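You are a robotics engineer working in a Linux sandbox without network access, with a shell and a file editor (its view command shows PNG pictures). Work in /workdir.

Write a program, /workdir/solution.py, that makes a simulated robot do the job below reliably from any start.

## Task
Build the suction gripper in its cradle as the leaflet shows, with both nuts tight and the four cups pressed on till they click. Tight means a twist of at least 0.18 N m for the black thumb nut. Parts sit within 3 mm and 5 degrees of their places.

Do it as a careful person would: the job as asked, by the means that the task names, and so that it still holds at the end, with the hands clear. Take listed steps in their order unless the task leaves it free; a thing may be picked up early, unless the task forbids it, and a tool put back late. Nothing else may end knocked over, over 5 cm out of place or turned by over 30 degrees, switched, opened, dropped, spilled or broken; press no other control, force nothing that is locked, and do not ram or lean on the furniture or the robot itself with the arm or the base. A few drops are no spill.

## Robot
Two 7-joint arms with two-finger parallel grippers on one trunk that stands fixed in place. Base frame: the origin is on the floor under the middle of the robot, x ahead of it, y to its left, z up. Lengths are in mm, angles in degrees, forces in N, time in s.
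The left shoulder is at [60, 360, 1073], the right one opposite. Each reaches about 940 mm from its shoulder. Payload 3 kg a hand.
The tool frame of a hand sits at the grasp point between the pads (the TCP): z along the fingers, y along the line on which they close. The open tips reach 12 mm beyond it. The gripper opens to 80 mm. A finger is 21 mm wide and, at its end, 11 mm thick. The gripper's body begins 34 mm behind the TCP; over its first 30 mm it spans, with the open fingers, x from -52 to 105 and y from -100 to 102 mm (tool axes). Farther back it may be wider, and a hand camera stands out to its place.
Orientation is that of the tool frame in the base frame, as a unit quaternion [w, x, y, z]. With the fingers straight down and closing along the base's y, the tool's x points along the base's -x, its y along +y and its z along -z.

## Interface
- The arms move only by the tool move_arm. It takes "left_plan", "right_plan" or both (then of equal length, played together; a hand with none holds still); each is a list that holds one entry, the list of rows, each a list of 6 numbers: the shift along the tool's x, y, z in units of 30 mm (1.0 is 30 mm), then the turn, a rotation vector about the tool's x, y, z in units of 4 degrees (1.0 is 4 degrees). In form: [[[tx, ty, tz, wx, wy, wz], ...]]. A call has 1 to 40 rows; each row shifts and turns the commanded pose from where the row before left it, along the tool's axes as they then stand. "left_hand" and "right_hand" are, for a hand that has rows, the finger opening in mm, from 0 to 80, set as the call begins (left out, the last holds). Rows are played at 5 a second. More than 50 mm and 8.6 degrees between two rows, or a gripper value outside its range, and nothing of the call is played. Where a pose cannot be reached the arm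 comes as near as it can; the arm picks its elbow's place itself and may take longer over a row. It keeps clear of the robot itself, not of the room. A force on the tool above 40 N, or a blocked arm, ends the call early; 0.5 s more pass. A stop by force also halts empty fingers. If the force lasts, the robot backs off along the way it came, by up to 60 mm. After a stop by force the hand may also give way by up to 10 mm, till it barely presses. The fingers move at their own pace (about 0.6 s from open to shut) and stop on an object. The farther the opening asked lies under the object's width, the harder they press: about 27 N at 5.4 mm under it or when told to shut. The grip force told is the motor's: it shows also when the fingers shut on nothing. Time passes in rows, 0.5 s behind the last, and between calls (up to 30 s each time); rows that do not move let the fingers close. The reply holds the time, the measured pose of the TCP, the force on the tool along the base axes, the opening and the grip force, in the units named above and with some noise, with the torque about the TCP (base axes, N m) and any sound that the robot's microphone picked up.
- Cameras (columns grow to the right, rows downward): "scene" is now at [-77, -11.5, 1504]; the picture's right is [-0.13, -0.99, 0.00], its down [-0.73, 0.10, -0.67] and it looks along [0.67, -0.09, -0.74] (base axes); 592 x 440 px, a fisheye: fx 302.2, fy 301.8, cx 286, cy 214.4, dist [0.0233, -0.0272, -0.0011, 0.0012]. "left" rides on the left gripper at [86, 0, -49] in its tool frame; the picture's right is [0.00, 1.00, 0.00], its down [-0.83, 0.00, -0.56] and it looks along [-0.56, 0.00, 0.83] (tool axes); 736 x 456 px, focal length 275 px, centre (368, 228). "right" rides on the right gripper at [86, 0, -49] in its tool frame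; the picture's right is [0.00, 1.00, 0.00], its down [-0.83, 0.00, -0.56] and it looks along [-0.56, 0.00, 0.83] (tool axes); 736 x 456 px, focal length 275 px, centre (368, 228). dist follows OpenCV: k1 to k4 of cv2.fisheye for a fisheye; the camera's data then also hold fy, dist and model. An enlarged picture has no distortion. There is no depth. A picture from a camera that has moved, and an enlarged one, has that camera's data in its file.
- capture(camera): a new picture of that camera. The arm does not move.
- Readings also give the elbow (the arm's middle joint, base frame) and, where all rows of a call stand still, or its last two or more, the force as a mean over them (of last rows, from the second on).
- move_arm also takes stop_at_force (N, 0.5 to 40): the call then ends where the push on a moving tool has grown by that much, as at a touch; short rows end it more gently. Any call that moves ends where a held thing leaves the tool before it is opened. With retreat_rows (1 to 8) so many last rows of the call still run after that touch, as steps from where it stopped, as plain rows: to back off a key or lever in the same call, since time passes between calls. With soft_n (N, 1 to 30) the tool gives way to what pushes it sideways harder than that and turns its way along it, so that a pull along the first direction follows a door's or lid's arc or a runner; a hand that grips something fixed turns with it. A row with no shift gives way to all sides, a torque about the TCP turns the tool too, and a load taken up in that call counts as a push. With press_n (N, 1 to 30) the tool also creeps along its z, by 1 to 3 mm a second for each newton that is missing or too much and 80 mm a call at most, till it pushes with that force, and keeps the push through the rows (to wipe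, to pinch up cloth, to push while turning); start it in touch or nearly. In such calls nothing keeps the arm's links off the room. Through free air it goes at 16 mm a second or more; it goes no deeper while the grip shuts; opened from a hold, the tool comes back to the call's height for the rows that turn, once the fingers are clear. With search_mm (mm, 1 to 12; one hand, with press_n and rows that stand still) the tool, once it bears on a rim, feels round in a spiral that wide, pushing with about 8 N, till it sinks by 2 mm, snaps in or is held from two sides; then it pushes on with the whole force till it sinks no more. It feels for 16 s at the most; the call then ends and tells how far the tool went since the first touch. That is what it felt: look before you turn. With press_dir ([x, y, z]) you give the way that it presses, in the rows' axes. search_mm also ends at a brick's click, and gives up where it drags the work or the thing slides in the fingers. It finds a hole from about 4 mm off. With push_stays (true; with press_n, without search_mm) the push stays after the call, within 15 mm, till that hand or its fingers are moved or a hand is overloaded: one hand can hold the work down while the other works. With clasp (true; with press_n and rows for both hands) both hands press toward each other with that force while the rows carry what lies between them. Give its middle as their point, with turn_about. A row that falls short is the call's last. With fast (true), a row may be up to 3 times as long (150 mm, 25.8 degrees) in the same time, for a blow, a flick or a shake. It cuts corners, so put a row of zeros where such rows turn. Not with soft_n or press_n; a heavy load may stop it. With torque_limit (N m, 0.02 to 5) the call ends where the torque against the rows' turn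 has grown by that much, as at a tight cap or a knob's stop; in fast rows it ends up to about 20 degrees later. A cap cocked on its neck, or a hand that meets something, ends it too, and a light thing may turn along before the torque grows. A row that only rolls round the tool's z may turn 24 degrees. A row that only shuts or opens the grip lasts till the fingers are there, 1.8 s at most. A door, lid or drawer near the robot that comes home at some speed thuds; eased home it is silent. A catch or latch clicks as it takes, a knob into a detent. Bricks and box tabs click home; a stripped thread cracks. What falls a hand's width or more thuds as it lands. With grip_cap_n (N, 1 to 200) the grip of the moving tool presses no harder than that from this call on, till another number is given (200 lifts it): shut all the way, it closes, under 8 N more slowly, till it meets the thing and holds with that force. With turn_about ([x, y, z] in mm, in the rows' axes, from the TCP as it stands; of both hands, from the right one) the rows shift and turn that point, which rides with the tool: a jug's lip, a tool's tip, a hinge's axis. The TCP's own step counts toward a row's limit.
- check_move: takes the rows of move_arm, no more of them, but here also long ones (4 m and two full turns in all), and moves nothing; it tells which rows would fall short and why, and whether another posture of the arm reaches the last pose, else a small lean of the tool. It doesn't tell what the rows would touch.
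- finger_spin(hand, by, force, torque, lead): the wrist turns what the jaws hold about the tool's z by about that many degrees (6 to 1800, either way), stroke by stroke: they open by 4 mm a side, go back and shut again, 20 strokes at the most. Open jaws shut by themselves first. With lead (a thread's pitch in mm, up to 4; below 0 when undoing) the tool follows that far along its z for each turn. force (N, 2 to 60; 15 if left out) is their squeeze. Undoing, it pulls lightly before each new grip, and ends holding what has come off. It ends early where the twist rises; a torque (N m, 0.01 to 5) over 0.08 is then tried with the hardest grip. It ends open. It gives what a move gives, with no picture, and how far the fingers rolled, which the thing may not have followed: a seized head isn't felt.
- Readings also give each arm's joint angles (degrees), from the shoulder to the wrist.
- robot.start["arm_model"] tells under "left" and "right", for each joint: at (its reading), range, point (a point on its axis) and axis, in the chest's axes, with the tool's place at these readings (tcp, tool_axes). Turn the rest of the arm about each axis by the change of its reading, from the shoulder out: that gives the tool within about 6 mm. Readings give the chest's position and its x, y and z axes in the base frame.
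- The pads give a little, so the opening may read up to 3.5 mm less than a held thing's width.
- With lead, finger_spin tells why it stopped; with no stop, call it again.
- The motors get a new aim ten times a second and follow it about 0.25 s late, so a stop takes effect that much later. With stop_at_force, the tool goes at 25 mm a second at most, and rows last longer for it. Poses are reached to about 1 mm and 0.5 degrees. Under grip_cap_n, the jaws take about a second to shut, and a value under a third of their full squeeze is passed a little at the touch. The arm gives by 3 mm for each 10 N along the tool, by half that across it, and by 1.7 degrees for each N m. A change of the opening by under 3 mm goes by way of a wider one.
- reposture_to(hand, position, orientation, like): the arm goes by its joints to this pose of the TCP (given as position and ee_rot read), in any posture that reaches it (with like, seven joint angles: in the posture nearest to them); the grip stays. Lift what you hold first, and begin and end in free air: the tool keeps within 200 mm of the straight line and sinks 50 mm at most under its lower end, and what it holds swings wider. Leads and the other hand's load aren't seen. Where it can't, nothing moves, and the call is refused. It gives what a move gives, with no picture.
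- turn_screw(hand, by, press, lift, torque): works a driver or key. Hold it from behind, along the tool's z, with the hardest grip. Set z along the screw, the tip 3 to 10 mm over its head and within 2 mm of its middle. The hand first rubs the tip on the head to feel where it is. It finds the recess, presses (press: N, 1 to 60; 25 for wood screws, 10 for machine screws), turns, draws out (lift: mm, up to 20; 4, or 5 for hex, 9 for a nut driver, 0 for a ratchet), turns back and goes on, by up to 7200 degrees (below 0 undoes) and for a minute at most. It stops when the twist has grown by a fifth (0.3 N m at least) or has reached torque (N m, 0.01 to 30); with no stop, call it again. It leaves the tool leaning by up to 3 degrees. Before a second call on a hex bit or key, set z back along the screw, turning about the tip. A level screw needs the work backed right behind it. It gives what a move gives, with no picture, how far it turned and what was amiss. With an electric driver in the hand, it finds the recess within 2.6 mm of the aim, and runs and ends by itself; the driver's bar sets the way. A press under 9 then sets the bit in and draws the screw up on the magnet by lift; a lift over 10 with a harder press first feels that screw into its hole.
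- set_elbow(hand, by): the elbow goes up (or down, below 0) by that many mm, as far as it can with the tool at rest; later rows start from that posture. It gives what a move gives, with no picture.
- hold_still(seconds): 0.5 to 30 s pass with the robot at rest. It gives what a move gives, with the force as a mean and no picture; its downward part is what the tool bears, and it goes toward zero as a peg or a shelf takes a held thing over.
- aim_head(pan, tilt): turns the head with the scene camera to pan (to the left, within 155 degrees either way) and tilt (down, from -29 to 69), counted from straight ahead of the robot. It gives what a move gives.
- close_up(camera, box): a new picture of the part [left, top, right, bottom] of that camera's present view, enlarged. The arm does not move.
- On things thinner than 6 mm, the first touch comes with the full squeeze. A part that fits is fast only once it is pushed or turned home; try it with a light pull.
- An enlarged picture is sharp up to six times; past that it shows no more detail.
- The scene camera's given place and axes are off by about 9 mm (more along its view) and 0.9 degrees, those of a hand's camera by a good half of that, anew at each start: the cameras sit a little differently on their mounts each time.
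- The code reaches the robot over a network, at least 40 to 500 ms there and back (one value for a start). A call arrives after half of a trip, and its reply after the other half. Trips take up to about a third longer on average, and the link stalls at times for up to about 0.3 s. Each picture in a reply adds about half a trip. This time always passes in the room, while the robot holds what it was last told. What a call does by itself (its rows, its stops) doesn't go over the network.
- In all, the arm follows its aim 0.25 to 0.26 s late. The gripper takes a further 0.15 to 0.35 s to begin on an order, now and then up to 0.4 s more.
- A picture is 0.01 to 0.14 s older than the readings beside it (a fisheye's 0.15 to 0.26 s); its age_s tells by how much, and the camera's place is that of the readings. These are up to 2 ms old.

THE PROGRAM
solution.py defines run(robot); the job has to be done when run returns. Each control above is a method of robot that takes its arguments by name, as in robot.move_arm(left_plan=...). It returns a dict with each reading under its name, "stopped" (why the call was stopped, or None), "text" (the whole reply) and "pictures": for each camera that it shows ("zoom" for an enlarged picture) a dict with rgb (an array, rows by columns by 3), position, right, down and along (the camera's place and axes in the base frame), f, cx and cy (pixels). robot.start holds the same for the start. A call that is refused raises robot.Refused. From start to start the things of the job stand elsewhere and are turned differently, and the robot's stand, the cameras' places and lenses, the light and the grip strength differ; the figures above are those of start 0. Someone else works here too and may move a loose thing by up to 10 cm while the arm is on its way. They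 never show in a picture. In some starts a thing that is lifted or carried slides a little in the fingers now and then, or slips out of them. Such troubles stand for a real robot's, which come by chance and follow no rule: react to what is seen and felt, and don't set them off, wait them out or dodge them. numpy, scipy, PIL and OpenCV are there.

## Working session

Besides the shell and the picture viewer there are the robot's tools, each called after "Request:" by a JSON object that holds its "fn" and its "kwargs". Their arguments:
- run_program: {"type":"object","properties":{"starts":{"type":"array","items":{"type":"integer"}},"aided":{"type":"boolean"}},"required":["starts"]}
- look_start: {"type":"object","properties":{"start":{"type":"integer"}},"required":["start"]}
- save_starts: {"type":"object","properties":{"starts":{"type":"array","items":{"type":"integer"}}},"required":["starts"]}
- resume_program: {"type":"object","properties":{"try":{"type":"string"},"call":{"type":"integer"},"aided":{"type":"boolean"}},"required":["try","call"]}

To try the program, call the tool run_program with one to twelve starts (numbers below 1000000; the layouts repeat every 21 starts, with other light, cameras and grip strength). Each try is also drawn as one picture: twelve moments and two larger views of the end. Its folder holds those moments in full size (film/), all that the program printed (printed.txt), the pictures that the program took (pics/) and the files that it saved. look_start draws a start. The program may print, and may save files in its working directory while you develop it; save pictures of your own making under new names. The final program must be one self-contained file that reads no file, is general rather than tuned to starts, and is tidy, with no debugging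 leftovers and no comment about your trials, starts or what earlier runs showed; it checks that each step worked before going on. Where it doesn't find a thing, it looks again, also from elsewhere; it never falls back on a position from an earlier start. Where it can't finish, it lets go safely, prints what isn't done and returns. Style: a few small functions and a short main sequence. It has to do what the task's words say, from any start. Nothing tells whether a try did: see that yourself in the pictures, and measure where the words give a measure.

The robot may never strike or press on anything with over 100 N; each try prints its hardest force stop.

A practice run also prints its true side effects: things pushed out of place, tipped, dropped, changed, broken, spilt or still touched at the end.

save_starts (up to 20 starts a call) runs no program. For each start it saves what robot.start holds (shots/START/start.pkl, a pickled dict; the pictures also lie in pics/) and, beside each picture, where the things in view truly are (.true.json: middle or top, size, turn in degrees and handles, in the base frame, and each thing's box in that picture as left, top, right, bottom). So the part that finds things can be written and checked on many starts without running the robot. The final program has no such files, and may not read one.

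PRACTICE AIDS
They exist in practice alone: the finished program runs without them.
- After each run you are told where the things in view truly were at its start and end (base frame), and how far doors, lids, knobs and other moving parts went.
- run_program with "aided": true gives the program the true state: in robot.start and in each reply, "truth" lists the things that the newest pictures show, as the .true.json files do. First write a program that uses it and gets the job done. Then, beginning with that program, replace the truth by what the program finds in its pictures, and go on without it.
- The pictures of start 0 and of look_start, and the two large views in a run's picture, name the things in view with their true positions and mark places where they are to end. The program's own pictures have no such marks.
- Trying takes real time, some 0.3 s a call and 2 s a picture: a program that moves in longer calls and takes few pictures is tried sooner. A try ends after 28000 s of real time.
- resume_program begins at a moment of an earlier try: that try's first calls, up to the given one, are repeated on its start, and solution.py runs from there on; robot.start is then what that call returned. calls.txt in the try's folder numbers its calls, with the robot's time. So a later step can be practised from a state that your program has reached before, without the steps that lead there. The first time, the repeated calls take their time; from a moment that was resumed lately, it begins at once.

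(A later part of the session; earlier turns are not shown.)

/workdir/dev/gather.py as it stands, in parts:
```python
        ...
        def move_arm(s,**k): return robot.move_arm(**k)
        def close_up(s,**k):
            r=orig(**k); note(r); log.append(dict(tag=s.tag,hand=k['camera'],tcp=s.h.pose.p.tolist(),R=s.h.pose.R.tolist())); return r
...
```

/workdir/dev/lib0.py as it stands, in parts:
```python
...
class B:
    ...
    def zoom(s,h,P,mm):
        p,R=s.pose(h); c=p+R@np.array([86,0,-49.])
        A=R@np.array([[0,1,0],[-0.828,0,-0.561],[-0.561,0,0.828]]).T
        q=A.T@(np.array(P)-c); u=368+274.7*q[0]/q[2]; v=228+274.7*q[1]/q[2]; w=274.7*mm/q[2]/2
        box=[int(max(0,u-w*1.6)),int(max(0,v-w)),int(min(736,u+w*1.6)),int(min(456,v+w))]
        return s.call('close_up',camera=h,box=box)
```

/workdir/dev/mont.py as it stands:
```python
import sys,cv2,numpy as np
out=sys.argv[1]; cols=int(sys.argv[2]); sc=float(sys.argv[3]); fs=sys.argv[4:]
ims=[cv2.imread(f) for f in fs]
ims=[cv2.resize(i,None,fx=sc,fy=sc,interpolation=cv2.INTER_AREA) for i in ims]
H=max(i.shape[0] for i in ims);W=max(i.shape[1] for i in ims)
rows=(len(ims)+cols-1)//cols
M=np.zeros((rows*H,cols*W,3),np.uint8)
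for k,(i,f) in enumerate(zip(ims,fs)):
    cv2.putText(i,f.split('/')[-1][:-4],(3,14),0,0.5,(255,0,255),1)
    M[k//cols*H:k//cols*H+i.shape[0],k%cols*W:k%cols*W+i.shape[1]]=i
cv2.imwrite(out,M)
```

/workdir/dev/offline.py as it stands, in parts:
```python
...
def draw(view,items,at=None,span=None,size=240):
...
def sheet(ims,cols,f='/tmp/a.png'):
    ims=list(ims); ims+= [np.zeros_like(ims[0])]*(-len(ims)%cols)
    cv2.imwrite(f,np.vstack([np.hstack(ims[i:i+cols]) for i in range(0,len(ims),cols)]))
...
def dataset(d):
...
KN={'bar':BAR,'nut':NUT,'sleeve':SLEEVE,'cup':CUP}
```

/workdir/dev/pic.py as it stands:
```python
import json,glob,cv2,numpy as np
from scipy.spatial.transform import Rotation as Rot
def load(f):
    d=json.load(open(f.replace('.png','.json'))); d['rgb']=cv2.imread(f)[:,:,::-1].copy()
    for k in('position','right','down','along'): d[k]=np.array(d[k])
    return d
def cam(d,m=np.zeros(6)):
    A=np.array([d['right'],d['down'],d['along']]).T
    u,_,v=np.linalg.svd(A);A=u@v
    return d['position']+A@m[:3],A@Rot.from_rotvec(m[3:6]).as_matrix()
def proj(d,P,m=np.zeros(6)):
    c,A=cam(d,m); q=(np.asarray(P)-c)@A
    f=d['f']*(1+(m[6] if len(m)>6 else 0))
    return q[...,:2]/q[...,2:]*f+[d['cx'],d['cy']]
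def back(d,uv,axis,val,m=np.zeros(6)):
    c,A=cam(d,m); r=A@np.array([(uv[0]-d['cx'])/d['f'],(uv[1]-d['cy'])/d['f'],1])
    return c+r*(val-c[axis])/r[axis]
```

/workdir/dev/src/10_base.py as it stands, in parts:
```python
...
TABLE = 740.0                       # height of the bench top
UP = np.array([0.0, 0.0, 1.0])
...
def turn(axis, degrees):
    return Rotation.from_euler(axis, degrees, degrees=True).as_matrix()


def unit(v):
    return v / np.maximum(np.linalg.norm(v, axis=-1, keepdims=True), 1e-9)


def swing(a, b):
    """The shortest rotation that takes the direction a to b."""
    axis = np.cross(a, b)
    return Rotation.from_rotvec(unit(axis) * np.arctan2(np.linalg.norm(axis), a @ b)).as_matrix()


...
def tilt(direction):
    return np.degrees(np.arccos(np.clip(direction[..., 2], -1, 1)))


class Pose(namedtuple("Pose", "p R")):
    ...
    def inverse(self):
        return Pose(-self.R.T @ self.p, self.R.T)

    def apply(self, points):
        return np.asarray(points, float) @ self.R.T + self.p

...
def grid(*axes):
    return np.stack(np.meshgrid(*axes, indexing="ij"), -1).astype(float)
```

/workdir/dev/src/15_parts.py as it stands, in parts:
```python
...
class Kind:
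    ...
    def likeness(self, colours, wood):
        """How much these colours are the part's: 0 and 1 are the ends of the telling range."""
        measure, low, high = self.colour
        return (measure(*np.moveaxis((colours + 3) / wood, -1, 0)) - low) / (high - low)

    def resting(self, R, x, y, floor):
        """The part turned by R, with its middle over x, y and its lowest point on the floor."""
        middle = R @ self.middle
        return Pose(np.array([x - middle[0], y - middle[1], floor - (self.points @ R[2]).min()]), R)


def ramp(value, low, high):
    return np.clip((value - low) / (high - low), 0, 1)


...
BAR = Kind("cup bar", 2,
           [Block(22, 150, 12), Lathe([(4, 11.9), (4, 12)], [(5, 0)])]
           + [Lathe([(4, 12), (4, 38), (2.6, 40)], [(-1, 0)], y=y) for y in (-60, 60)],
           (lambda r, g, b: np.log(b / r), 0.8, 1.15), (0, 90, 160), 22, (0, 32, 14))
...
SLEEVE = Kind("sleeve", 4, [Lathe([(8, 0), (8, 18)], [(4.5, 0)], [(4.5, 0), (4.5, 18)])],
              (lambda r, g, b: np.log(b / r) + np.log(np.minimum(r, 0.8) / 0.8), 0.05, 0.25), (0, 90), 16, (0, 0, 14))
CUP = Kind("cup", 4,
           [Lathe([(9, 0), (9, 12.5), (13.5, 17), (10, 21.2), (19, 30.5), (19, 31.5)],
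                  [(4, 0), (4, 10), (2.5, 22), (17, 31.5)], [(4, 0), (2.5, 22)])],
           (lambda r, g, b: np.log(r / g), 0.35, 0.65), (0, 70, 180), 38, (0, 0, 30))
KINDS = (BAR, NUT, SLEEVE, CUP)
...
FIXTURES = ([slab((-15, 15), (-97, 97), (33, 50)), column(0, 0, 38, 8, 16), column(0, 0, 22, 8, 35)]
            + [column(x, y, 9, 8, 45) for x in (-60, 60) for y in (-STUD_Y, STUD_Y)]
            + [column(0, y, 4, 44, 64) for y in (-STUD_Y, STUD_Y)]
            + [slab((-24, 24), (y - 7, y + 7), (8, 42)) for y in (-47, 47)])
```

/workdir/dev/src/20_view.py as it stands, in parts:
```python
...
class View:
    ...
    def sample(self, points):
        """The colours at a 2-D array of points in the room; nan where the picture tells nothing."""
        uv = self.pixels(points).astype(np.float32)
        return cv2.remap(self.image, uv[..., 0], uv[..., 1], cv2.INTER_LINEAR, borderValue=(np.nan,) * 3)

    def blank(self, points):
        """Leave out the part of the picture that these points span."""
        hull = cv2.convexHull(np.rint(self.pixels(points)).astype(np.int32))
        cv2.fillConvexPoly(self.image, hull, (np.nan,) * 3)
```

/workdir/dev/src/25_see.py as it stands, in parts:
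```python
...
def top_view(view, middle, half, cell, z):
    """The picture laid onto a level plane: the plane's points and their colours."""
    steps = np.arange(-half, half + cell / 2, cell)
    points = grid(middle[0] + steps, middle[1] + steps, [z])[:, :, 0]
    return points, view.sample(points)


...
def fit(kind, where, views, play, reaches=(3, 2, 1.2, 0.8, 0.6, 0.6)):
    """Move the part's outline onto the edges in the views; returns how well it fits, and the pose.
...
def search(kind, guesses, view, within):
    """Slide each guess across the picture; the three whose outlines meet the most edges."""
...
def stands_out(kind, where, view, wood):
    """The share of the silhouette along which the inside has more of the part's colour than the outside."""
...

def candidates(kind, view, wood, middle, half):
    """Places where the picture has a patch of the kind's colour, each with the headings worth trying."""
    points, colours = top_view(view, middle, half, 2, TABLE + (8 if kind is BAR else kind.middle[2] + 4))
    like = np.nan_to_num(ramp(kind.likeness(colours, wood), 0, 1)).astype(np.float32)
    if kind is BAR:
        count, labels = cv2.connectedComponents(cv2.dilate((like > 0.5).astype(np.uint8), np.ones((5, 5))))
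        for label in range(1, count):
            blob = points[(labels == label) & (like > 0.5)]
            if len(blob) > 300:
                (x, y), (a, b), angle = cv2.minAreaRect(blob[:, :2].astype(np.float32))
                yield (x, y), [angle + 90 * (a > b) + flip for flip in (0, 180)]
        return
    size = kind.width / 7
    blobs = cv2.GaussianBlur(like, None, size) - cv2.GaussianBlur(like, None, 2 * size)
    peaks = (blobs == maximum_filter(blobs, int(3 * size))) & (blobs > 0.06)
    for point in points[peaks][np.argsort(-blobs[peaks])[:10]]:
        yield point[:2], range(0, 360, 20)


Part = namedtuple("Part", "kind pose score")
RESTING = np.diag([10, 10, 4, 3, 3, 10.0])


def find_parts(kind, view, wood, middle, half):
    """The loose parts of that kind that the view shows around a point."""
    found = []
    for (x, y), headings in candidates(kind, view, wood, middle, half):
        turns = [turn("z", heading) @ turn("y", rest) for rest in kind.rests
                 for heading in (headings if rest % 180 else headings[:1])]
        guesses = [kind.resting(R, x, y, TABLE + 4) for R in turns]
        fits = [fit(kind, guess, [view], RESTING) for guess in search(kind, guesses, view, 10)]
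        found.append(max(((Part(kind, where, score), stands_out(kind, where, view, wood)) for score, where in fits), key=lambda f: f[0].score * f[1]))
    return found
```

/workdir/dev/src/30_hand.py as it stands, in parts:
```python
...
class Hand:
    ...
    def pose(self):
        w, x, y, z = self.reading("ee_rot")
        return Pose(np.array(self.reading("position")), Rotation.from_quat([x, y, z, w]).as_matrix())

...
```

```bash
cd /workdir && cut -c1-260 runs/009_start1/printed.txt; ls runs/009_start1/pics
```

```text
start 328.1 [714.4, 160.2, 813.5] yaw -55.3 [-0.2, 0.2, 0.7] [-0.01, 0.0, 0.0] 41.7 0.1 the twist at the wrist rose to the torque asked for ['fingers rolled: 365.0', 'strokes: 6']
    [('black thumb nut', [714.0, 161.0, 804.0], 27.0), ('gripper beam', [714.0, 83.0, 775.0], -90.0)]
shut 330.8 [714.4, 160.2, 813.4] yaw -55.3 [0.9, 0.3, 0.5] [0.01, 0.01, -0.03] 26.7 20.1 None []
 turn 0 331.7 [714.5, 160.4, 813.4] yaw -57.7 [0.2, 0.6, 0.4] [-0.01, 0.02, 0.24] 26.8 21.4 None []
 turn 1 332.6 [714.8, 159.8, 813.5] yaw -60.9 [0.3, 2.3, -0.3] [-0.01, 0.01, 0.19] 27.0 20.9 None []
 turn 2 333.6 [714.9, 159.5, 813.7] yaw -63.6 [0.2, -0.2, -0.7] [-0.02, 0.05, 0.24] 27.0 20.8 None []
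 turn 3 334.5 [714.9, 159.5, 813.7] yaw -66.7 [-1.4, 0.6, -0.6] [-0.01, 0.04, 0.21] 27.0 21.3 None []
 turn 4 335.4 [714.9, 159.2, 813.7] yaw -69.9 [-0.4, -0.1, -0.1] [-0.02, 0.04, 0.19] 27.0 20.8 None []
 turn 5 336.3 [714.6, 159.8, 813.7] yaw -72.9 [-0.6, -1.6, 0.6] [-0.05, 0.03, 0.13] 26.9 21.6 None []
 turn 6 337.3 [714.6, 160.2, 813.5] yaw -75.9 [0.1, -0.8, 0.2] [0.02, -0.05, 0.1] 26.7 21.4 None []
 turn 7 339.0 [714.6, 160.1, 813.6] yaw -78.7 [-0.7, -0.2, 0.5] [-0.07, 0.04, 0.22] 26.4 21.0 None []
 turn 8 339.9 [714.6, 160.0, 813.6] yaw -81.5 [0.4, -0.1, -1.3] [-0.01, 0.0, 0.32] 26.4 21.5 None []
 turn 9 340.8 [714.6, 160.1, 813.7] yaw -84.6 [-0.7, -0.5, 0.0] [-0.01, -0.02, 0.27] 26.4 21.3 None []
 turn 10 341.8 [714.5, 160.1, 813.7] yaw -87.2 [-1.3, 0.4, -0.9] [-0.02, 0.03, 0.3] 26.4 20.5 None []
 turn 11 342.7 [714.5, 160.0, 813.7] yaw -90.3 [-1.0, 0.6, -1.4] [0.04, -0.04, 0.35] 26.4 21.0 None []
 turn 12 343.8 [714.4, 160.1, 813.8] yaw -93.3 [-0.6, 0.0, -1.1] [0.0, 0.15, 0.41] 26.4 21.1 None []
 turn 13 344.7 [714.5, 160.3, 814.0] yaw -96.6 [-0.5, -0.4, -0.8] [0.05, 0.03, 0.31] 26.8 21.2 None []
    [('black thumb nut', [714.0, 161.0, 805.0], 15.0), ('gripper beam', [714.0, 83.0, 776.0], -91.0)]
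limit 0.15 351.5 [714.4, 159.8, 814.4] yaw -74.0 [-1.8, -0.6, -0.3] [-0.02, 0.02, -0.1] 26.9 20.7 stopped in row 2 (left hand): the torque grew by the amount  []
limit 0.2 358.6 [714.4, 159.0, 814.8] yaw -58.3 [-1.7, 1.0, 0.3] [-0.08, -0.02, -0.1] 26.3 21.1 stopped in row 6 (left hand): the torque grew by the amount  []
limit 0.25 364.4 [715.6, 158.8, 815.3] yaw -35.2 [-1.0, 1.4, 1.1] [-0.05, 0.01, -0.09] 26.8 20.7 stopped in row 3 (left hand): the torque grew by the amount  []
limit 0.3 372.4 [715.7, 158.8, 815.5] yaw -30.5 [-1.3, 1.1, 0.2] [0.03, -0.01, -0.14] 26.6 21.0 stopped in row 11 (left hand): the torque grew by the amount []
limit 0.4 382.5 [715.7, 158.8, 815.5] yaw -35.0 [-0.3, 0.3, 0.4] [0.05, -0.02, -0.03] 26.2 21.5 stopped in row 15 (left hand): the torque grew by the amount []
    [('black thumb nut', [714.0, 160.0, 804.0], 14.0), ('gripper beam', [714.0, 82.0, 775.0], -90.0)]
107_zoom.json
107_zoom.png
123_zoom.json
123_zoom.png
141_zoom.json
141_zoom.png
```

```bash
cd /workdir && cat dev/src/*.py > solution.py; cat >> solution.py <<'EOF'
np.set_printoptions(precision=2,suppress=True,linewidth=170)
def run(robot):
    def rep(tag,r):
        w,x,y,z=r['left_ee_rot']
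        print(tag,r['clock'],r['left_position'],'yaw %.1f'%np.degrees(2*np.arctan2(-x,y)),r['left_moment'][2],r['left_opening'],str(r['stopped'])[:40],r.get('fingers rolled'),r.get('heard'),nut())
    def nut():
        r=robot.close_up(camera='left',box=[268,130,468,330]); return [(t['centre'][2],t['yaw']) for t in r['truth'] if ('nut' in t['name'] and t['centre'][2]>790) or 'beam' in t['name']]
    r=robot.move_arm(left_plan=[[[0]*6]*5],left_hand=0); rep('shut',r)
    for i in range(9):
        r=robot.move_arm(left_plan=[[[0,0,0,0,0,-1.5]]]); rep(f' undo {i}',r)
    for i in range(22):
        r=robot.move_arm(left_plan=[[[0,0,0,0,0,1]]]); rep(f' turn {i}',r)
    r=robot.move_arm(left_plan=[[[0]*6]*3],left_hand=40)
    for tq in(0.22,0.28,0.34):
        r=robot.finger_spin(hand='left',by=-90,force=40); rep('back',r)
        r=robot.finger_spin(hand='left',by=400,force=30,torque=tq,lead=1.0); rep(f'spin {tq}',r)
EOF
```

```text
(no output)
```

Request:
{"fn": "resume_program", "kwargs": {"try": "runs/007_start1", "call": 82, "aided": true}}

```text
start 1: the program ran to its end; ended at 449 s after 77 calls; force stops 0; side effects: none; picture: runs/010_start1/film.png
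truly, at the start (base frame, mm): cup bar middle [654.0, 284.0, 760.0], turned -33.0 degrees; white sleeve middle [756.0, 232.0, 749.0], turned -132.0 degrees; white sleeve middle [789.0, 335.0, 757.0], turned 117.0 degrees; cup bar middle [680.0, -96.0, 760.0], turned -89.0 degrees; white sleeve middle [599.0, 34.0, 749.0], turned 48.0 degrees; white sleeve middle [633.0, 437.0, 749.0], turned 156.0 degrees; black thumb nut middle [612.0, 333.0, 748.0], turned -168.0 degrees; orange suction cup middle [875.0, -304.0, 756.0], turned 3.0 degrees; orange suction cup middle [885.0, -171.0, 756.0], turned -5.0 degrees; black thumb nut middle [623.0, -230.0, 748.0], turned -65.0 degrees; orange suction cup middle [702.0, -305.0, 756.0], turned -87.0 degrees; orange suction cup middle [855.0, -89.0, 756.0], turned -85.0 degrees; gripper beam middle [714.0, 83.0, 775.0], turned -90.0 degrees
truly, at the end (base frame, mm): cup bar middle [714.0, 160.0, 804.0], turned 90.0 degrees; white sleeve middle [756.0, 232.0, 749.0], turned -132.0 degrees; white sleeve middle [789.0, 335.0, 757.0], turned 117.0 degrees; cup bar middle [680.0, -96.0, 760.0], turned -89.0 degrees; white sleeve middle [599.0, 34.0, 749.0], turned 48.0 degrees; white sleeve middle [633.0, 437.0, 749.0], turned 156.0 degrees; black thumb nut middle [714.0, 160.0, 804.0], turned 18.0 degrees; orange suction cup middle [875.0, -304.0, 756.0], turned 3.0 degrees; orange suction cup middle [885.0, -171.0, 756.0], turned -5.0 degrees; black thumb nut middle [623.0, -230.0, 748.0], turned -65.0 degrees; orange suction cup middle [702.0, -305.0, 756.0], turned -87.0 degrees; orange suction cup middle [855.0, -89.0, 756.0], turned -85.0 degrees; gripper beam middle [714.0, 82.0, 775.0], turned -90.0 degrees; gripper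 leaflet middle [1066.0, 73.0, 873.0], turned -91.0 degrees
None None None [(805.0, 51.0), (776.0, -90.0)]
 turn 6 351.4 [714.6, 160.9, 813.8] yaw -29.0 0.06 26.5 None None None [(804.0, 48.0), (776.0, -90.0)]
 turn 7 352.6 [714.4, 160.6, 814.1] yaw -32.7 0.1 26.5 None None None [(805.0, 44.0), (776.0, -90.0)]
 turn 8 354.1 [714.3, 160.6, 813.8] yaw -37.0 0.15 26.5 None None None [(804.0, 39.0), (776.0, -90.0)]
 turn 9 355.5 [714.6, 160.4, 814.0] yaw -40.9 0.2 26.5 None None None [(805.0, 36.0), (776.0, -90.0)]
 turn 10 356.8 [715.3, 160.3, 814.0] yaw -44.9 0.22 26.5 None None None [(805.0, 32.0), (776.0, -90.0)]
 turn 11 358.2 [715.2, 159.7, 813.7] yaw -48.7 0.3 26.5 None None None [(805.0, 28.0), (776.0, -91.0)]
 turn 12 359.6 [715.0, 159.7, 813.5] yaw -52.6 0.33 26.5 None None None [(804.0, 24.0), (775.0, -90.0)]
 turn 13 361.1 [715.1, 159.7, 813.5] yaw -56.6 0.27 26.5 None None None [(804.0, 21.0), (776.0, -91.0)]
 turn 14 362.3 [715.0, 160.1, 813.5] yaw -60.3 0.3 26.3 None None None [(804.0, 17.0), (776.0, -91.0)]
 turn 15 363.6 [714.8, 160.2, 813.6] yaw -64.3 0.27 26.3 None None None [(804.0, 15.0), (776.0, -91.0)]
 turn 16 364.9 [714.9, 159.9, 813.7] yaw -68.8 0.21 27.0 None None None [(804.0, 14.0), (776.0, -91.0)]
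 turn 17 366.3 [714.8, 160.1, 813.8] yaw -72.6 0.26 26.9 None None None [(804.0, 14.0), (776.0, -91.0)]
 turn 18 368.2 [714.8, 159.9, 813.9] yaw -76.9 0.13 26.9 None None None [(804.0, 14.0), (776.0, -91.0)]
 turn 19 369.5 [714.7, 159.8, 813.9] yaw -80.7 0.16 26.7 None None None [(804.0, 14.0), (775.0, -91.0)]
 turn 20 370.8 [714.5, 160.5, 814.0] yaw -84.9 0.11 26.8 None None None [(804.0, 14.0), (775.0, -90.0)]
 turn 21 372.0 [714.1, 160.2, 813.9] yaw -88.7 0.16 26.8 None None None [(804.0, 14.0), (775.0, -90.0)]
back 386.8 [714.3, 160.7, 814.3] yaw -82.1 0.03 41.6 it turns too hard, or the strokes slip,  -8.0 None [(804.0, 24.0), (775.0, -91.0)]
spin 0.22 399.0 [713.8, 160.8, 814.7] yaw -83.7 -0.03 41.6 the twist at the wrist rose to the torqu 1.0 None [(804.0, 22.0), (775.0, -90.0)]
back 411.8 [713.8, 160.9, 814.8] yaw -75.8 -0.03 41.6 it turns too hard, or the strokes slip,  -8.0 None [(804.0, 31.0), (775.0, -90.0)]
spin 0.28 424.4 [713.7, 161.0, 814.7] yaw -80.3 -0.01 41.6 the twist at the wrist rose to the torqu 2.0 None [(804.0, 25.0), (775.0, -90.0)]
back 433.0 [712.7, 159.9, 814.7] yaw 9.5 0.04 41.6 None -90.0 None [(805.0, 115.0), (775.0, -90.0)]
spin 0.34 448.5 [715.0, 159.7, 814.6] yaw -29.3 -0.04 41.4 the twist at the wrist rose to the torqu 89.0 None [(804.0, 18.0), (775.0, -90.0)]
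```

```bash
cd /workdir && cut -c1-260 runs/010_start1/printed.txt | head -20
```

```text
shut 330.4 [714.4, 160.2, 813.4] yaw -55.3 0.02 26.7 None None None [(804.0, 27.0), (775.0, -90.0)]
 undo 0 331.6 [714.0, 159.7, 813.4] yaw -49.5 -0.08 26.7 None None None [(804.0, 27.0), (776.0, -90.0)]
 undo 1 332.9 [714.0, 160.0, 813.4] yaw -43.4 -0.18 26.5 None None None [(804.0, 33.0), (776.0, -90.0)]
 undo 2 334.1 [714.4, 160.1, 813.4] yaw -37.4 -0.16 26.5 None None None [(804.0, 39.0), (776.0, -90.0)]
 undo 3 335.4 [714.7, 160.1, 813.4] yaw -31.2 -0.04 26.5 None None None [(804.0, 45.0), (776.0, -90.0)]
 undo 4 336.7 [714.7, 159.7, 813.5] yaw -25.4 0.01 26.5 None None None [(804.0, 51.0), (775.0, -90.0)]
 undo 5 337.9 [714.7, 159.8, 813.5] yaw -19.3 -0.03 26.5 None None None [(804.0, 57.0), (775.0, -90.0)]
 undo 6 339.9 [714.5, 160.0, 813.5] yaw -13.1 -0.04 26.5 None None None [(804.0, 63.0), (775.0, -90.0)]
 undo 7 341.2 [714.5, 160.2, 813.5] yaw -7.1 0.04 26.5 None None None [(804.0, 69.0), (776.0, -90.0)]
 undo 8 342.4 [714.6, 160.6, 813.6] yaw -1.1 0.01 26.5 None None None [(805.0, 75.0), (776.0, -90.0)]
 turn 0 343.7 [715.1, 159.8, 813.6] yaw -5.3 0.03 26.5 None None None [(804.0, 71.0), (776.0, -90.0)]
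 turn 1 345.0 [715.1, 160.0, 813.6] yaw -9.1 0.04 26.5 None None None [(804.0, 67.0), (776.0, -90.0)]
 turn 2 346.3 [715.3, 159.9, 813.8] yaw -13.0 0.05 26.5 None None None [(804.0, 64.0), (775.0, -91.0)]
 turn 3 347.6 [715.3, 159.9, 813.7] yaw -17.0 0.02 26.5 None None None [(805.0, 60.0), (776.0, -90.0)]
 turn 4 348.9 [715.5, 159.8, 814.0] yaw -21.1 0.0 26.5 None None None [(804.0, 55.0), (776.0, -90.0)]
 turn 5 350.2 [714.7, 160.6, 814.0] yaw -25.1 0.05 26.5 None None None [(805.0, 51.0), (776.0, -90.0)]
 turn 6 351.4 [714.6, 160.9, 813.8] yaw -29.0 0.06 26.5 None None None [(804.0, 48.0), (776.0, -90.0)]
 turn 7 352.6 [714.4, 160.6, 814.1] yaw -32.7 0.1 26.5 None None None [(805.0, 44.0), (776.0, -90.0)]
 turn 8 354.1 [714.3, 160.6, 813.8] yaw -37.0 0.15 26.5 None None None [(804.0, 39.0), (776.0, -90.0)]
 turn 9 355.5 [714.6, 160.4, 814.0] yaw -40.9 0.2 26.5 None None None [(805.0, 36.0), (776.0, -90.0)]
```

```bash
cd /workdir
cat /tmp/t.py; python3 -c "
import json,glob
for s in range(20):
    T={}
    for f in glob.glob(f'/workdir/shots/{s}/pics/*.true.json'):
        d=json.load(open(f))
        for t in d: T[t['name']]=t
    print(s,[(k.split()[-1],T[k]['centre'],T[k]['size'],T[k]['yaw']) for k in T if k.split()[-1] not in('bar','nut','cup','sleeve')])
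" | cut -c1-230
```

```text
exec(open('/workdir/dev/offline.py').read())
rec={k.name:([],[]) for k in KINDS}; ims=[]
for s in map(int,sys.argv[1:]):
    best={}; t=time.time()
    for tag,v,wood,c,things in dataset(f'runs/005_start{s}'):
        if tag!='survey': continue
        for f in FIXTURES: v.blank(c.apply(f))
        mid=v.camera.p+v.camera.R[:,2]*(TABLE-v.camera.p[2])/v.camera.R[2,2]
        for n,k in KN.items():
            TT=[np.array(t['centre']) for t in things if t['name'].endswith(n)]
            for p,col in find_parts(k,v,wood,mid,300):
                m=p.pose.apply(k.middle); d=[np.linalg.norm(m-T) for T in TT]
                if np.hypot(m[0]-60,abs(m[1])-360)>930 or m[0]<520: continue
                ok=min(d)<10
                if ok: key=(n,int(np.argmin(d))); best[key]=max(best.get(key,(0,)),(p.score*col,col,min(d)))
                else:
                    rec[k.name][1].append((p.score*col,col))
                    if p.score*col>.25: ims.append(draw(v,[(k,p.pose,'%d %.2f %.2f %.0f'%(s,p.score,col,tilt(p.pose.R[:,2])))],m,170 if k is BAR else 3*k.radius+6,120))
    print(s,len(best),round(time.time()-t),' '.join('%s %.2f/%.2f/%.0f'%(k[0][0],*v) for k,v in sorted(best.items())))
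for k,(a,b) in rec.items(): print(k,len(b),np.array(sorted([x[0] for x in b])[::-1][:12]).T)
sheet(ims[:36],12,f'/tmp/a{sys.argv[1]}.png')Traceback (most recent call last):
  File "<string>", line 7, in <module>
    for t in d: T[t['name']]=t
                  ~^^^^^^^^
TypeError: string indices must be integers, not 'str'
```

```bash
cd /workdir && cat > /tmp/m.py <<'EOF'
exec(open('/workdir/dev/offline.py').read())
ims=[]
for s in(0,6):
    acc=None
    for tag,v,wood,c,things in dataset(f'/workdir/runs/005_start{s}'):
        if tag not in('survey','first'): continue
        P=grid(np.arange(450,1150,2),np.arange(-750,750,2),[TABLE])[:,:,0]
        col=v.sample(P)
        acc=col if acc is None else np.where(np.isnan(col)|((tag=='first')&~np.isnan(acc)),acc,col)
    ims.append(np.nan_to_num(acc)[::-1,::-1,::-1].astype(np.uint8)); print(s,c.p,wood)
sheet(ims,1)
EOF
OMP_NUM_THREADS=1 python3 /tmp/m.py
```

```text
0 [ 713.37 -129.35  740.03] [158. 148. 107.]
6 [748.96  47.39 740.23] [164. 148. 107.]
```

View /tmp/a.png

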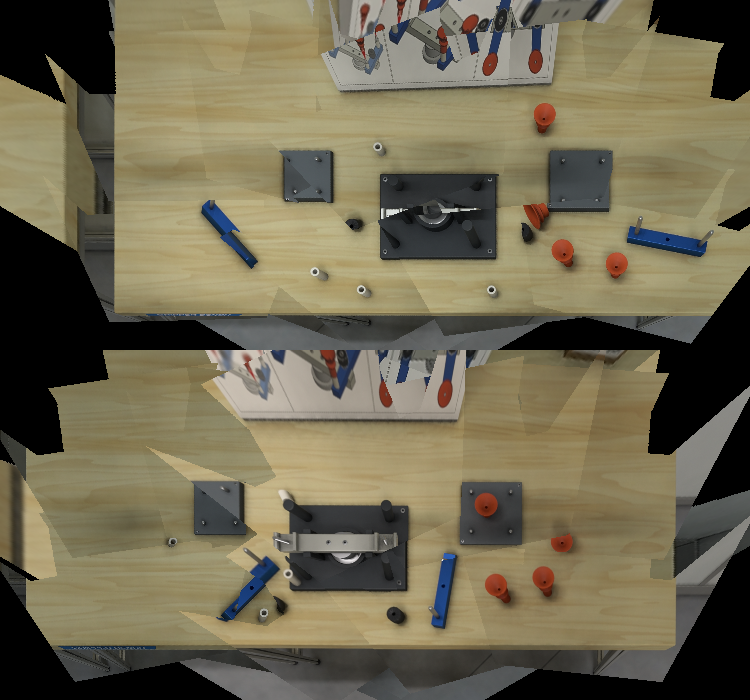

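```bash
cd /workdir && cat > /tmp/c.py <<'EOF'
exec(open('/workdir/dev/offline.py').read())
out={k:[] for k in KN}; W=[]
for s in(0,2,3,6,7,14):
    for tag,v,wood,c,things in dataset(f'/workdir/runs/005_start{s}'):
        if tag=='survey':
            P=grid(np.arange(880,940,6),c.p[1]+np.arange(-500,500,6),[TABLE])[:,:,0]
            col=(v.sample(P).reshape(-1,3)+3)/wood; col=col[~np.isnan(col[:,0])]
            if len(col)>200: W.append(np.r_[np.percentile(np.log(col[:,2]/col[:,0]),[20,50,80]),np.percentile(np.log(col[:,0]/col[:,1]),[20,50,80]),np.percentile(col[:,0],[20,50,80])])
        n=tag.split()[0]
        if n in KN:
            C=np.array(json.loads(tag.split(' ',1)[1])); k=KN[n]
            if n=='bar': C=C-(0,0,10)
            ray=unit(C-v.camera.p); ax=swing(UP,ray)[:,:2]
            P=C+grid(*[np.arange(-6,6.1,.5)]*2)@ax.T
            col=(v.sample(P).reshape(-1,3)+3)/wood; col=col[~np.isnan(col[:,0])]
            out[n].append(np.r_[np.percentile(np.log(col[:,2]/col[:,0]),[15,50,85]),np.percentile(np.log(col[:,0]/col[:,1]),[15,50,85]),np.percentile(col[:,0],[15,50,85])])
out['wood']=W
for n,a in out.items(): print(n); print(np.percentile(a,[0,50,100],axis=0))
EOF
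OMP_NUM_THREADS=1 python3 /tmp/c.py
```

```text
bar
[[ 1.7   1.73  1.87 -1.36 -0.89 -0.85  0.02  0.18  0.19]
 [ 1.77  1.81  2.85 -1.25 -0.85 -0.82  0.03  0.22  0.23]
 [ 1.84  1.88  2.95 -0.88 -0.81 -0.74  0.03  0.29  0.31]]
nut
[[ 0.35  0.37  0.39 -0.12 -0.1  -0.08  0.06  0.22  0.25]
 [ 0.38  0.41  0.43 -0.1  -0.08 -0.07  0.08  0.24  0.27]
 [ 0.42  0.45  0.47 -0.08 -0.06 -0.04  0.15  0.35  0.43]]
sleeve
[[ 0.05  0.19  0.31 -0.08 -0.08 -0.07  0.37  0.79  1.16]
 [ 0.19  0.24  0.33 -0.07 -0.04 -0.03  0.6   0.92  1.27]
 [ 0.29  0.33  0.35 -0.05 -0.03 -0.    1.03  1.26  1.46]]
cup
[[-1.37 -1.28 -1.14  0.74  0.81  0.87  0.54  0.62  0.73]
 [-1.27 -1.18 -1.06  0.81  0.86  0.9   0.75  0.83  0.91]
 [-1.21 -1.11 -0.82  0.84  0.89  0.92  0.89  0.97  1.06]]
wood
[[-0.11 -0.05 -0.03 -0.71 -0.03 -0.01  0.23  0.87  0.91]
 [-0.02  0.03  0.06 -0.01 -0.    0.01  1.04  1.11  1.15]
 [ 0.06  0.08  1.48  0.01  0.02  0.04  1.38  1.43  1.46]]
```

```bash
cd /workdir && python3 - <<'EOF'
import re
p='dev/src/15_parts.py'; s=open(p).read()
s=s.replace("(lambda r, g, b: np.log(b / r) + np.log(np.minimum(r, 0.8) / 0.8), 0.05, 0.25), (0, 90), 16, (0, 0, 14))",
"(lambda r, g, b: 0.45 - np.abs(np.log(b / r) - 0.45) + np.log(np.minimum(r / 0.8, 1)), 0.05, 0.25),\n              (0, 90), 16, (0, 0, 14))")
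open(p,'w').write(s)
p='dev/src/25_see.py'; s=open(p).read()
i=s.index('def candidates')
s=s[:i]+'''def candidates(kind, view, wood, middle, half):
    """Places where the picture has a patch of the kind's colour, each with the headings worth trying."""
    points, colours = top_view(view, middle, half + kind.radius + 20, 2, TABLE + min(kind.middle[2] + 2, 16))
    like = np.nan_to_num(ramp(kind.likeness(colours, wood), 0, 1)).astype(np.float32)
    if kind is BAR:
        count, labels = cv2.connectedComponents(cv2.dilate((like > 0.5).astype(np.uint8), np.ones((5, 5))))
        for label in range(1, count):
            blob = points[(labels == label) & (like > 0.5)]
            if len(blob) > 300:
                (x, y), (a, b), angle = cv2.minAreaRect(blob[:, :2].astype(np.float32))
                yield (x, y), [angle + 90 * (a > b) + flip for flip in (0, 180)]
        return
    size = kind.width / 7
    blobs = cv2.GaussianBlur(like, None, size) - cv2.GaussianBlur(like, None, 2 * size)
    peaks = (blobs == maximum_filter(blobs, int(3 * size))) & (blobs > 0.06)
    peaks &= (np.abs(points - middle)[..., :2] <= half + 10).all(-1)
    for point in points[peaks][np.argsort(-blobs[peaks])[:10]]:
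        yield point[:2], range(0, 360, 20)


class Part:
    """A part of some kind, where it was seen and how well."""

    def __init__(self, kind, where, score=1.0):
        self.kind, self.pose, self.score = kind, where, score
        self.middle = where.apply(kind.middle)
        self.points = where.apply(kind.points)

    def covers(self, other):
        return np.linalg.norm((self.points - other.middle)[:, :2], axis=1).min() < 0.4 * other.kind.width + 3


RESTING = np.diag([10, 10, 4, 3, 3, 10.0])


def identify(kind, view, wood, x, y, headings):
    """The part of that kind, upright or not, that best explains the picture at a place."""
    parts = []
    for rests in (kind.rests[:1], kind.rests[1:]):
        guesses = [kind.resting(turn("z", heading) @ turn("y", rest), x, y, TABLE + 4)
                   for rest in rests for heading in (headings if rest % 180 else headings[:1])]
        for guess in search(kind, guesses, view, 10):
            score, where = fit(kind, guess, [view], RESTING)
            parts.append(Part(kind, where, score * stands_out(kind, where, view, wood) * (0.87 if rests[0] else 1)))
        if parts[0].score > 0.6:
            break
    return max(parts, key=lambda part: part.score)


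def find_parts(kind, view, wood, middle, half):
    """The loose parts of that kind that the view shows around a point."""
    parts = [identify(kind, view, wood, x, y, headings) for (x, y), headings in candidates(kind, view, wood, middle, half)]
    return [part for part in parts if part.score > 0.25]


def distinct(parts):
    """The best of those findings that claim the same place; a bar or a cup is not mistaken for another kind."""
    kept = []
    for part in sorted(parts, key=lambda part: -part.score - (part.kind in (BAR, CUP))):
        if not any(part.covers(other) or other.covers(part) for other in kept):
            kept.append(part)
    return kept
'''
open(p,'w').write(s)
EOF
cat > /tmp/t.py <<'EOF'
exec(open('/workdir/dev/offline.py').read())
ims=[]
for s in map(int,sys.argv[1:]):
    t=time.time(); parts=[]
    for tag,v,wood,c,things in dataset(f'runs/005_start{s}'):
        if tag!='survey': continue
        for f in FIXTURES: v.blank(c.apply(f))
        mid=v.camera.p+v.camera.R[:,2]*(TABLE-v.camera.p[2])/v.camera.R[2,2]
        for k in KINDS:
            for p in find_parts(k,v,wood,mid,170):
                l=c.inverse().apply(p.middle)
                if 520<p.middle[0] and l[0]<250 and abs(l[1])<630: p.view=v; parts.append(p)
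    out=[]; bad=[]
    for p in distinct(parts):
        n=p.kind.name.split()[-1]
        d=min(np.linalg.norm(p.middle-t['centre']) for t in things if t['name'].endswith(n))
        (out if d<10 else bad).append('%s %.2f/%.0f/%.0f'%(n[0],p.score,d,tilt(p.pose.R[:,2])))
        if d>=10 or tilt(p.pose.R[:,2])>15: ims.append(draw(p.view,[(p.kind,p.pose,'%d %s %.2f %.0f'%(s,n,p.score,tilt(p.pose.R[:,2])))],p.middle,170 if p.kind is BAR else 3*p.kind.radius+6,120))
    print(s,len(out),round(time.time()-t),' '.join(sorted(out)),'\n   FALSE',bad)
sheet(ims[:36],12,f'/tmp/a{sys.argv[1]}.png')
EOF
(OMP_NUM_THREADS=1 python3 /tmp/t.py 0 2 3 & OMP_NUM_THREADS=1 python3 /tmp/t.py 6 7 14; wait); python3 dev/mont.py /tmp/a.png 1 1 /tmp/a0.png /tmp/a6.png
```

```text
0 12 55 b 0.45/1/1 b 0.50/1/1 c 0.64/2/71 c 0.82/1/1 c 0.85/1/1 c 0.85/1/1 n 0.47/4/1 n 0.47/5/1 s 0.58/2/0 s 0.61/2/1 s 0.67/3/1 s 0.78/2/0 
   FALSE ['s 0.32/149/90', 'n 0.26/44/45']
2 12 46 b 0.50/1/0 b 0.62/1/0 c 0.81/1/1 c 0.85/1/1 c 0.86/1/1 c 0.93/1/1 n 0.45/5/1 n 0.50/5/1 s 0.65/2/1 s 0.72/3/0 s 0.79/3/1 s 0.88/3/1 
   FALSE ['s 0.32/55/89', 's 0.29/52/91']
3 10 47 b 0.31/2/1 c 0.79/0/1 c 0.84/2/0 c 0.87/1/0 n 0.44/6/0 n 0.48/4/1 s 0.44/6/90 s 0.68/3/1 s 0.72/3/0 s 0.77/2/0 
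   FALSE ['n 0.33/183/47', 'n 0.28/111/42', 'n 0.27/76/47']
6 12 59 b 0.49/3/1 b 0.60/1/1 c 0.62/1/0 c 0.63/1/1 c 0.72/2/1 c 0.78/2/1 n 0.58/4/1 n 0.59/4/1 s 0.52/5/90 s 0.66/4/1 s 0.70/2/1 s 0.86/5/1 
   FALSE ['n 0.27/90/91', 's 0.27/102/90']
7 12 46 b 0.37/1/1 b 0.40/2/1 c 0.32/4/2 c 0.46/7/70 c 0.81/2/1 c 0.85/2/1 n 0.39/6/1 n 0.46/6/0 s 0.65/3/1 s 0.66/3/0 s 0.69/2/1 s 0.74/3/0 
   FALSE ['s 0.35/100/90', 's 0.32/124/90', 'n 0.27/53/45']
14 12 45 b 0.38/1/0 b 0.51/1/1 c 0.62/0/1 c 0.80/2/1 c 0.80/2/1 c 0.85/2/1 n 0.37/6/0 n 0.50/4/1 s 0.50/3/1 s 0.75/2/1 s 0.78/4/1 s 0.81/3/1 
   FALSE ['s 0.32/272/90', 'n 0.27/245/47', 'n 0.26/286/47', 's 0.26/48/89']
```

View /tmp/a.png

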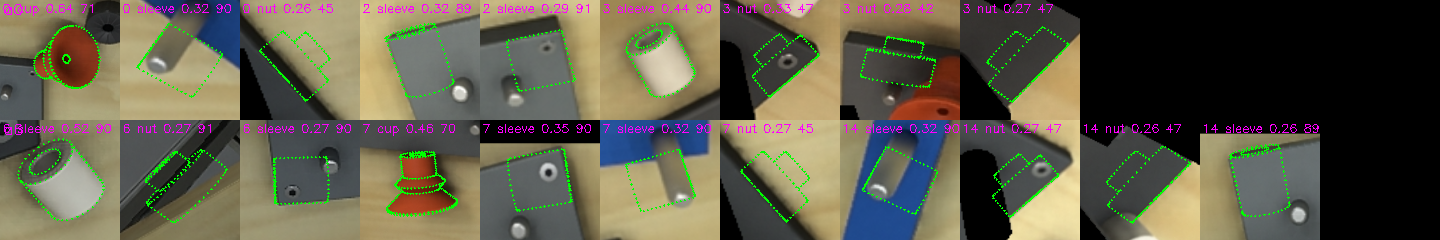

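```bash
cd /workdir && ls runs/007_start1/pics/*.png | wc -l && python3 - <<'EOF'
import glob,cv2,numpy as np
fs=sorted(glob.glob('/workdir/runs/007_start1/pics/*zoom.png'))
print(len(fs))
sel=[12,13,14,17,18,22,25,26,29,30,31]
ims=[cv2.resize(cv2.imread(fs[i]),(460,285),interpolation=cv2.INTER_AREA) for i in sel if i<len(fs)]
ims+=[ims[0]*0]*(-len(ims)%3)
cv2.imwrite('/tmp/a.png',np.vstack([np.hstack(ims[i:i+3]) for i in range(0,len(ims),3)]))
EOF
```

```text
35
32
```

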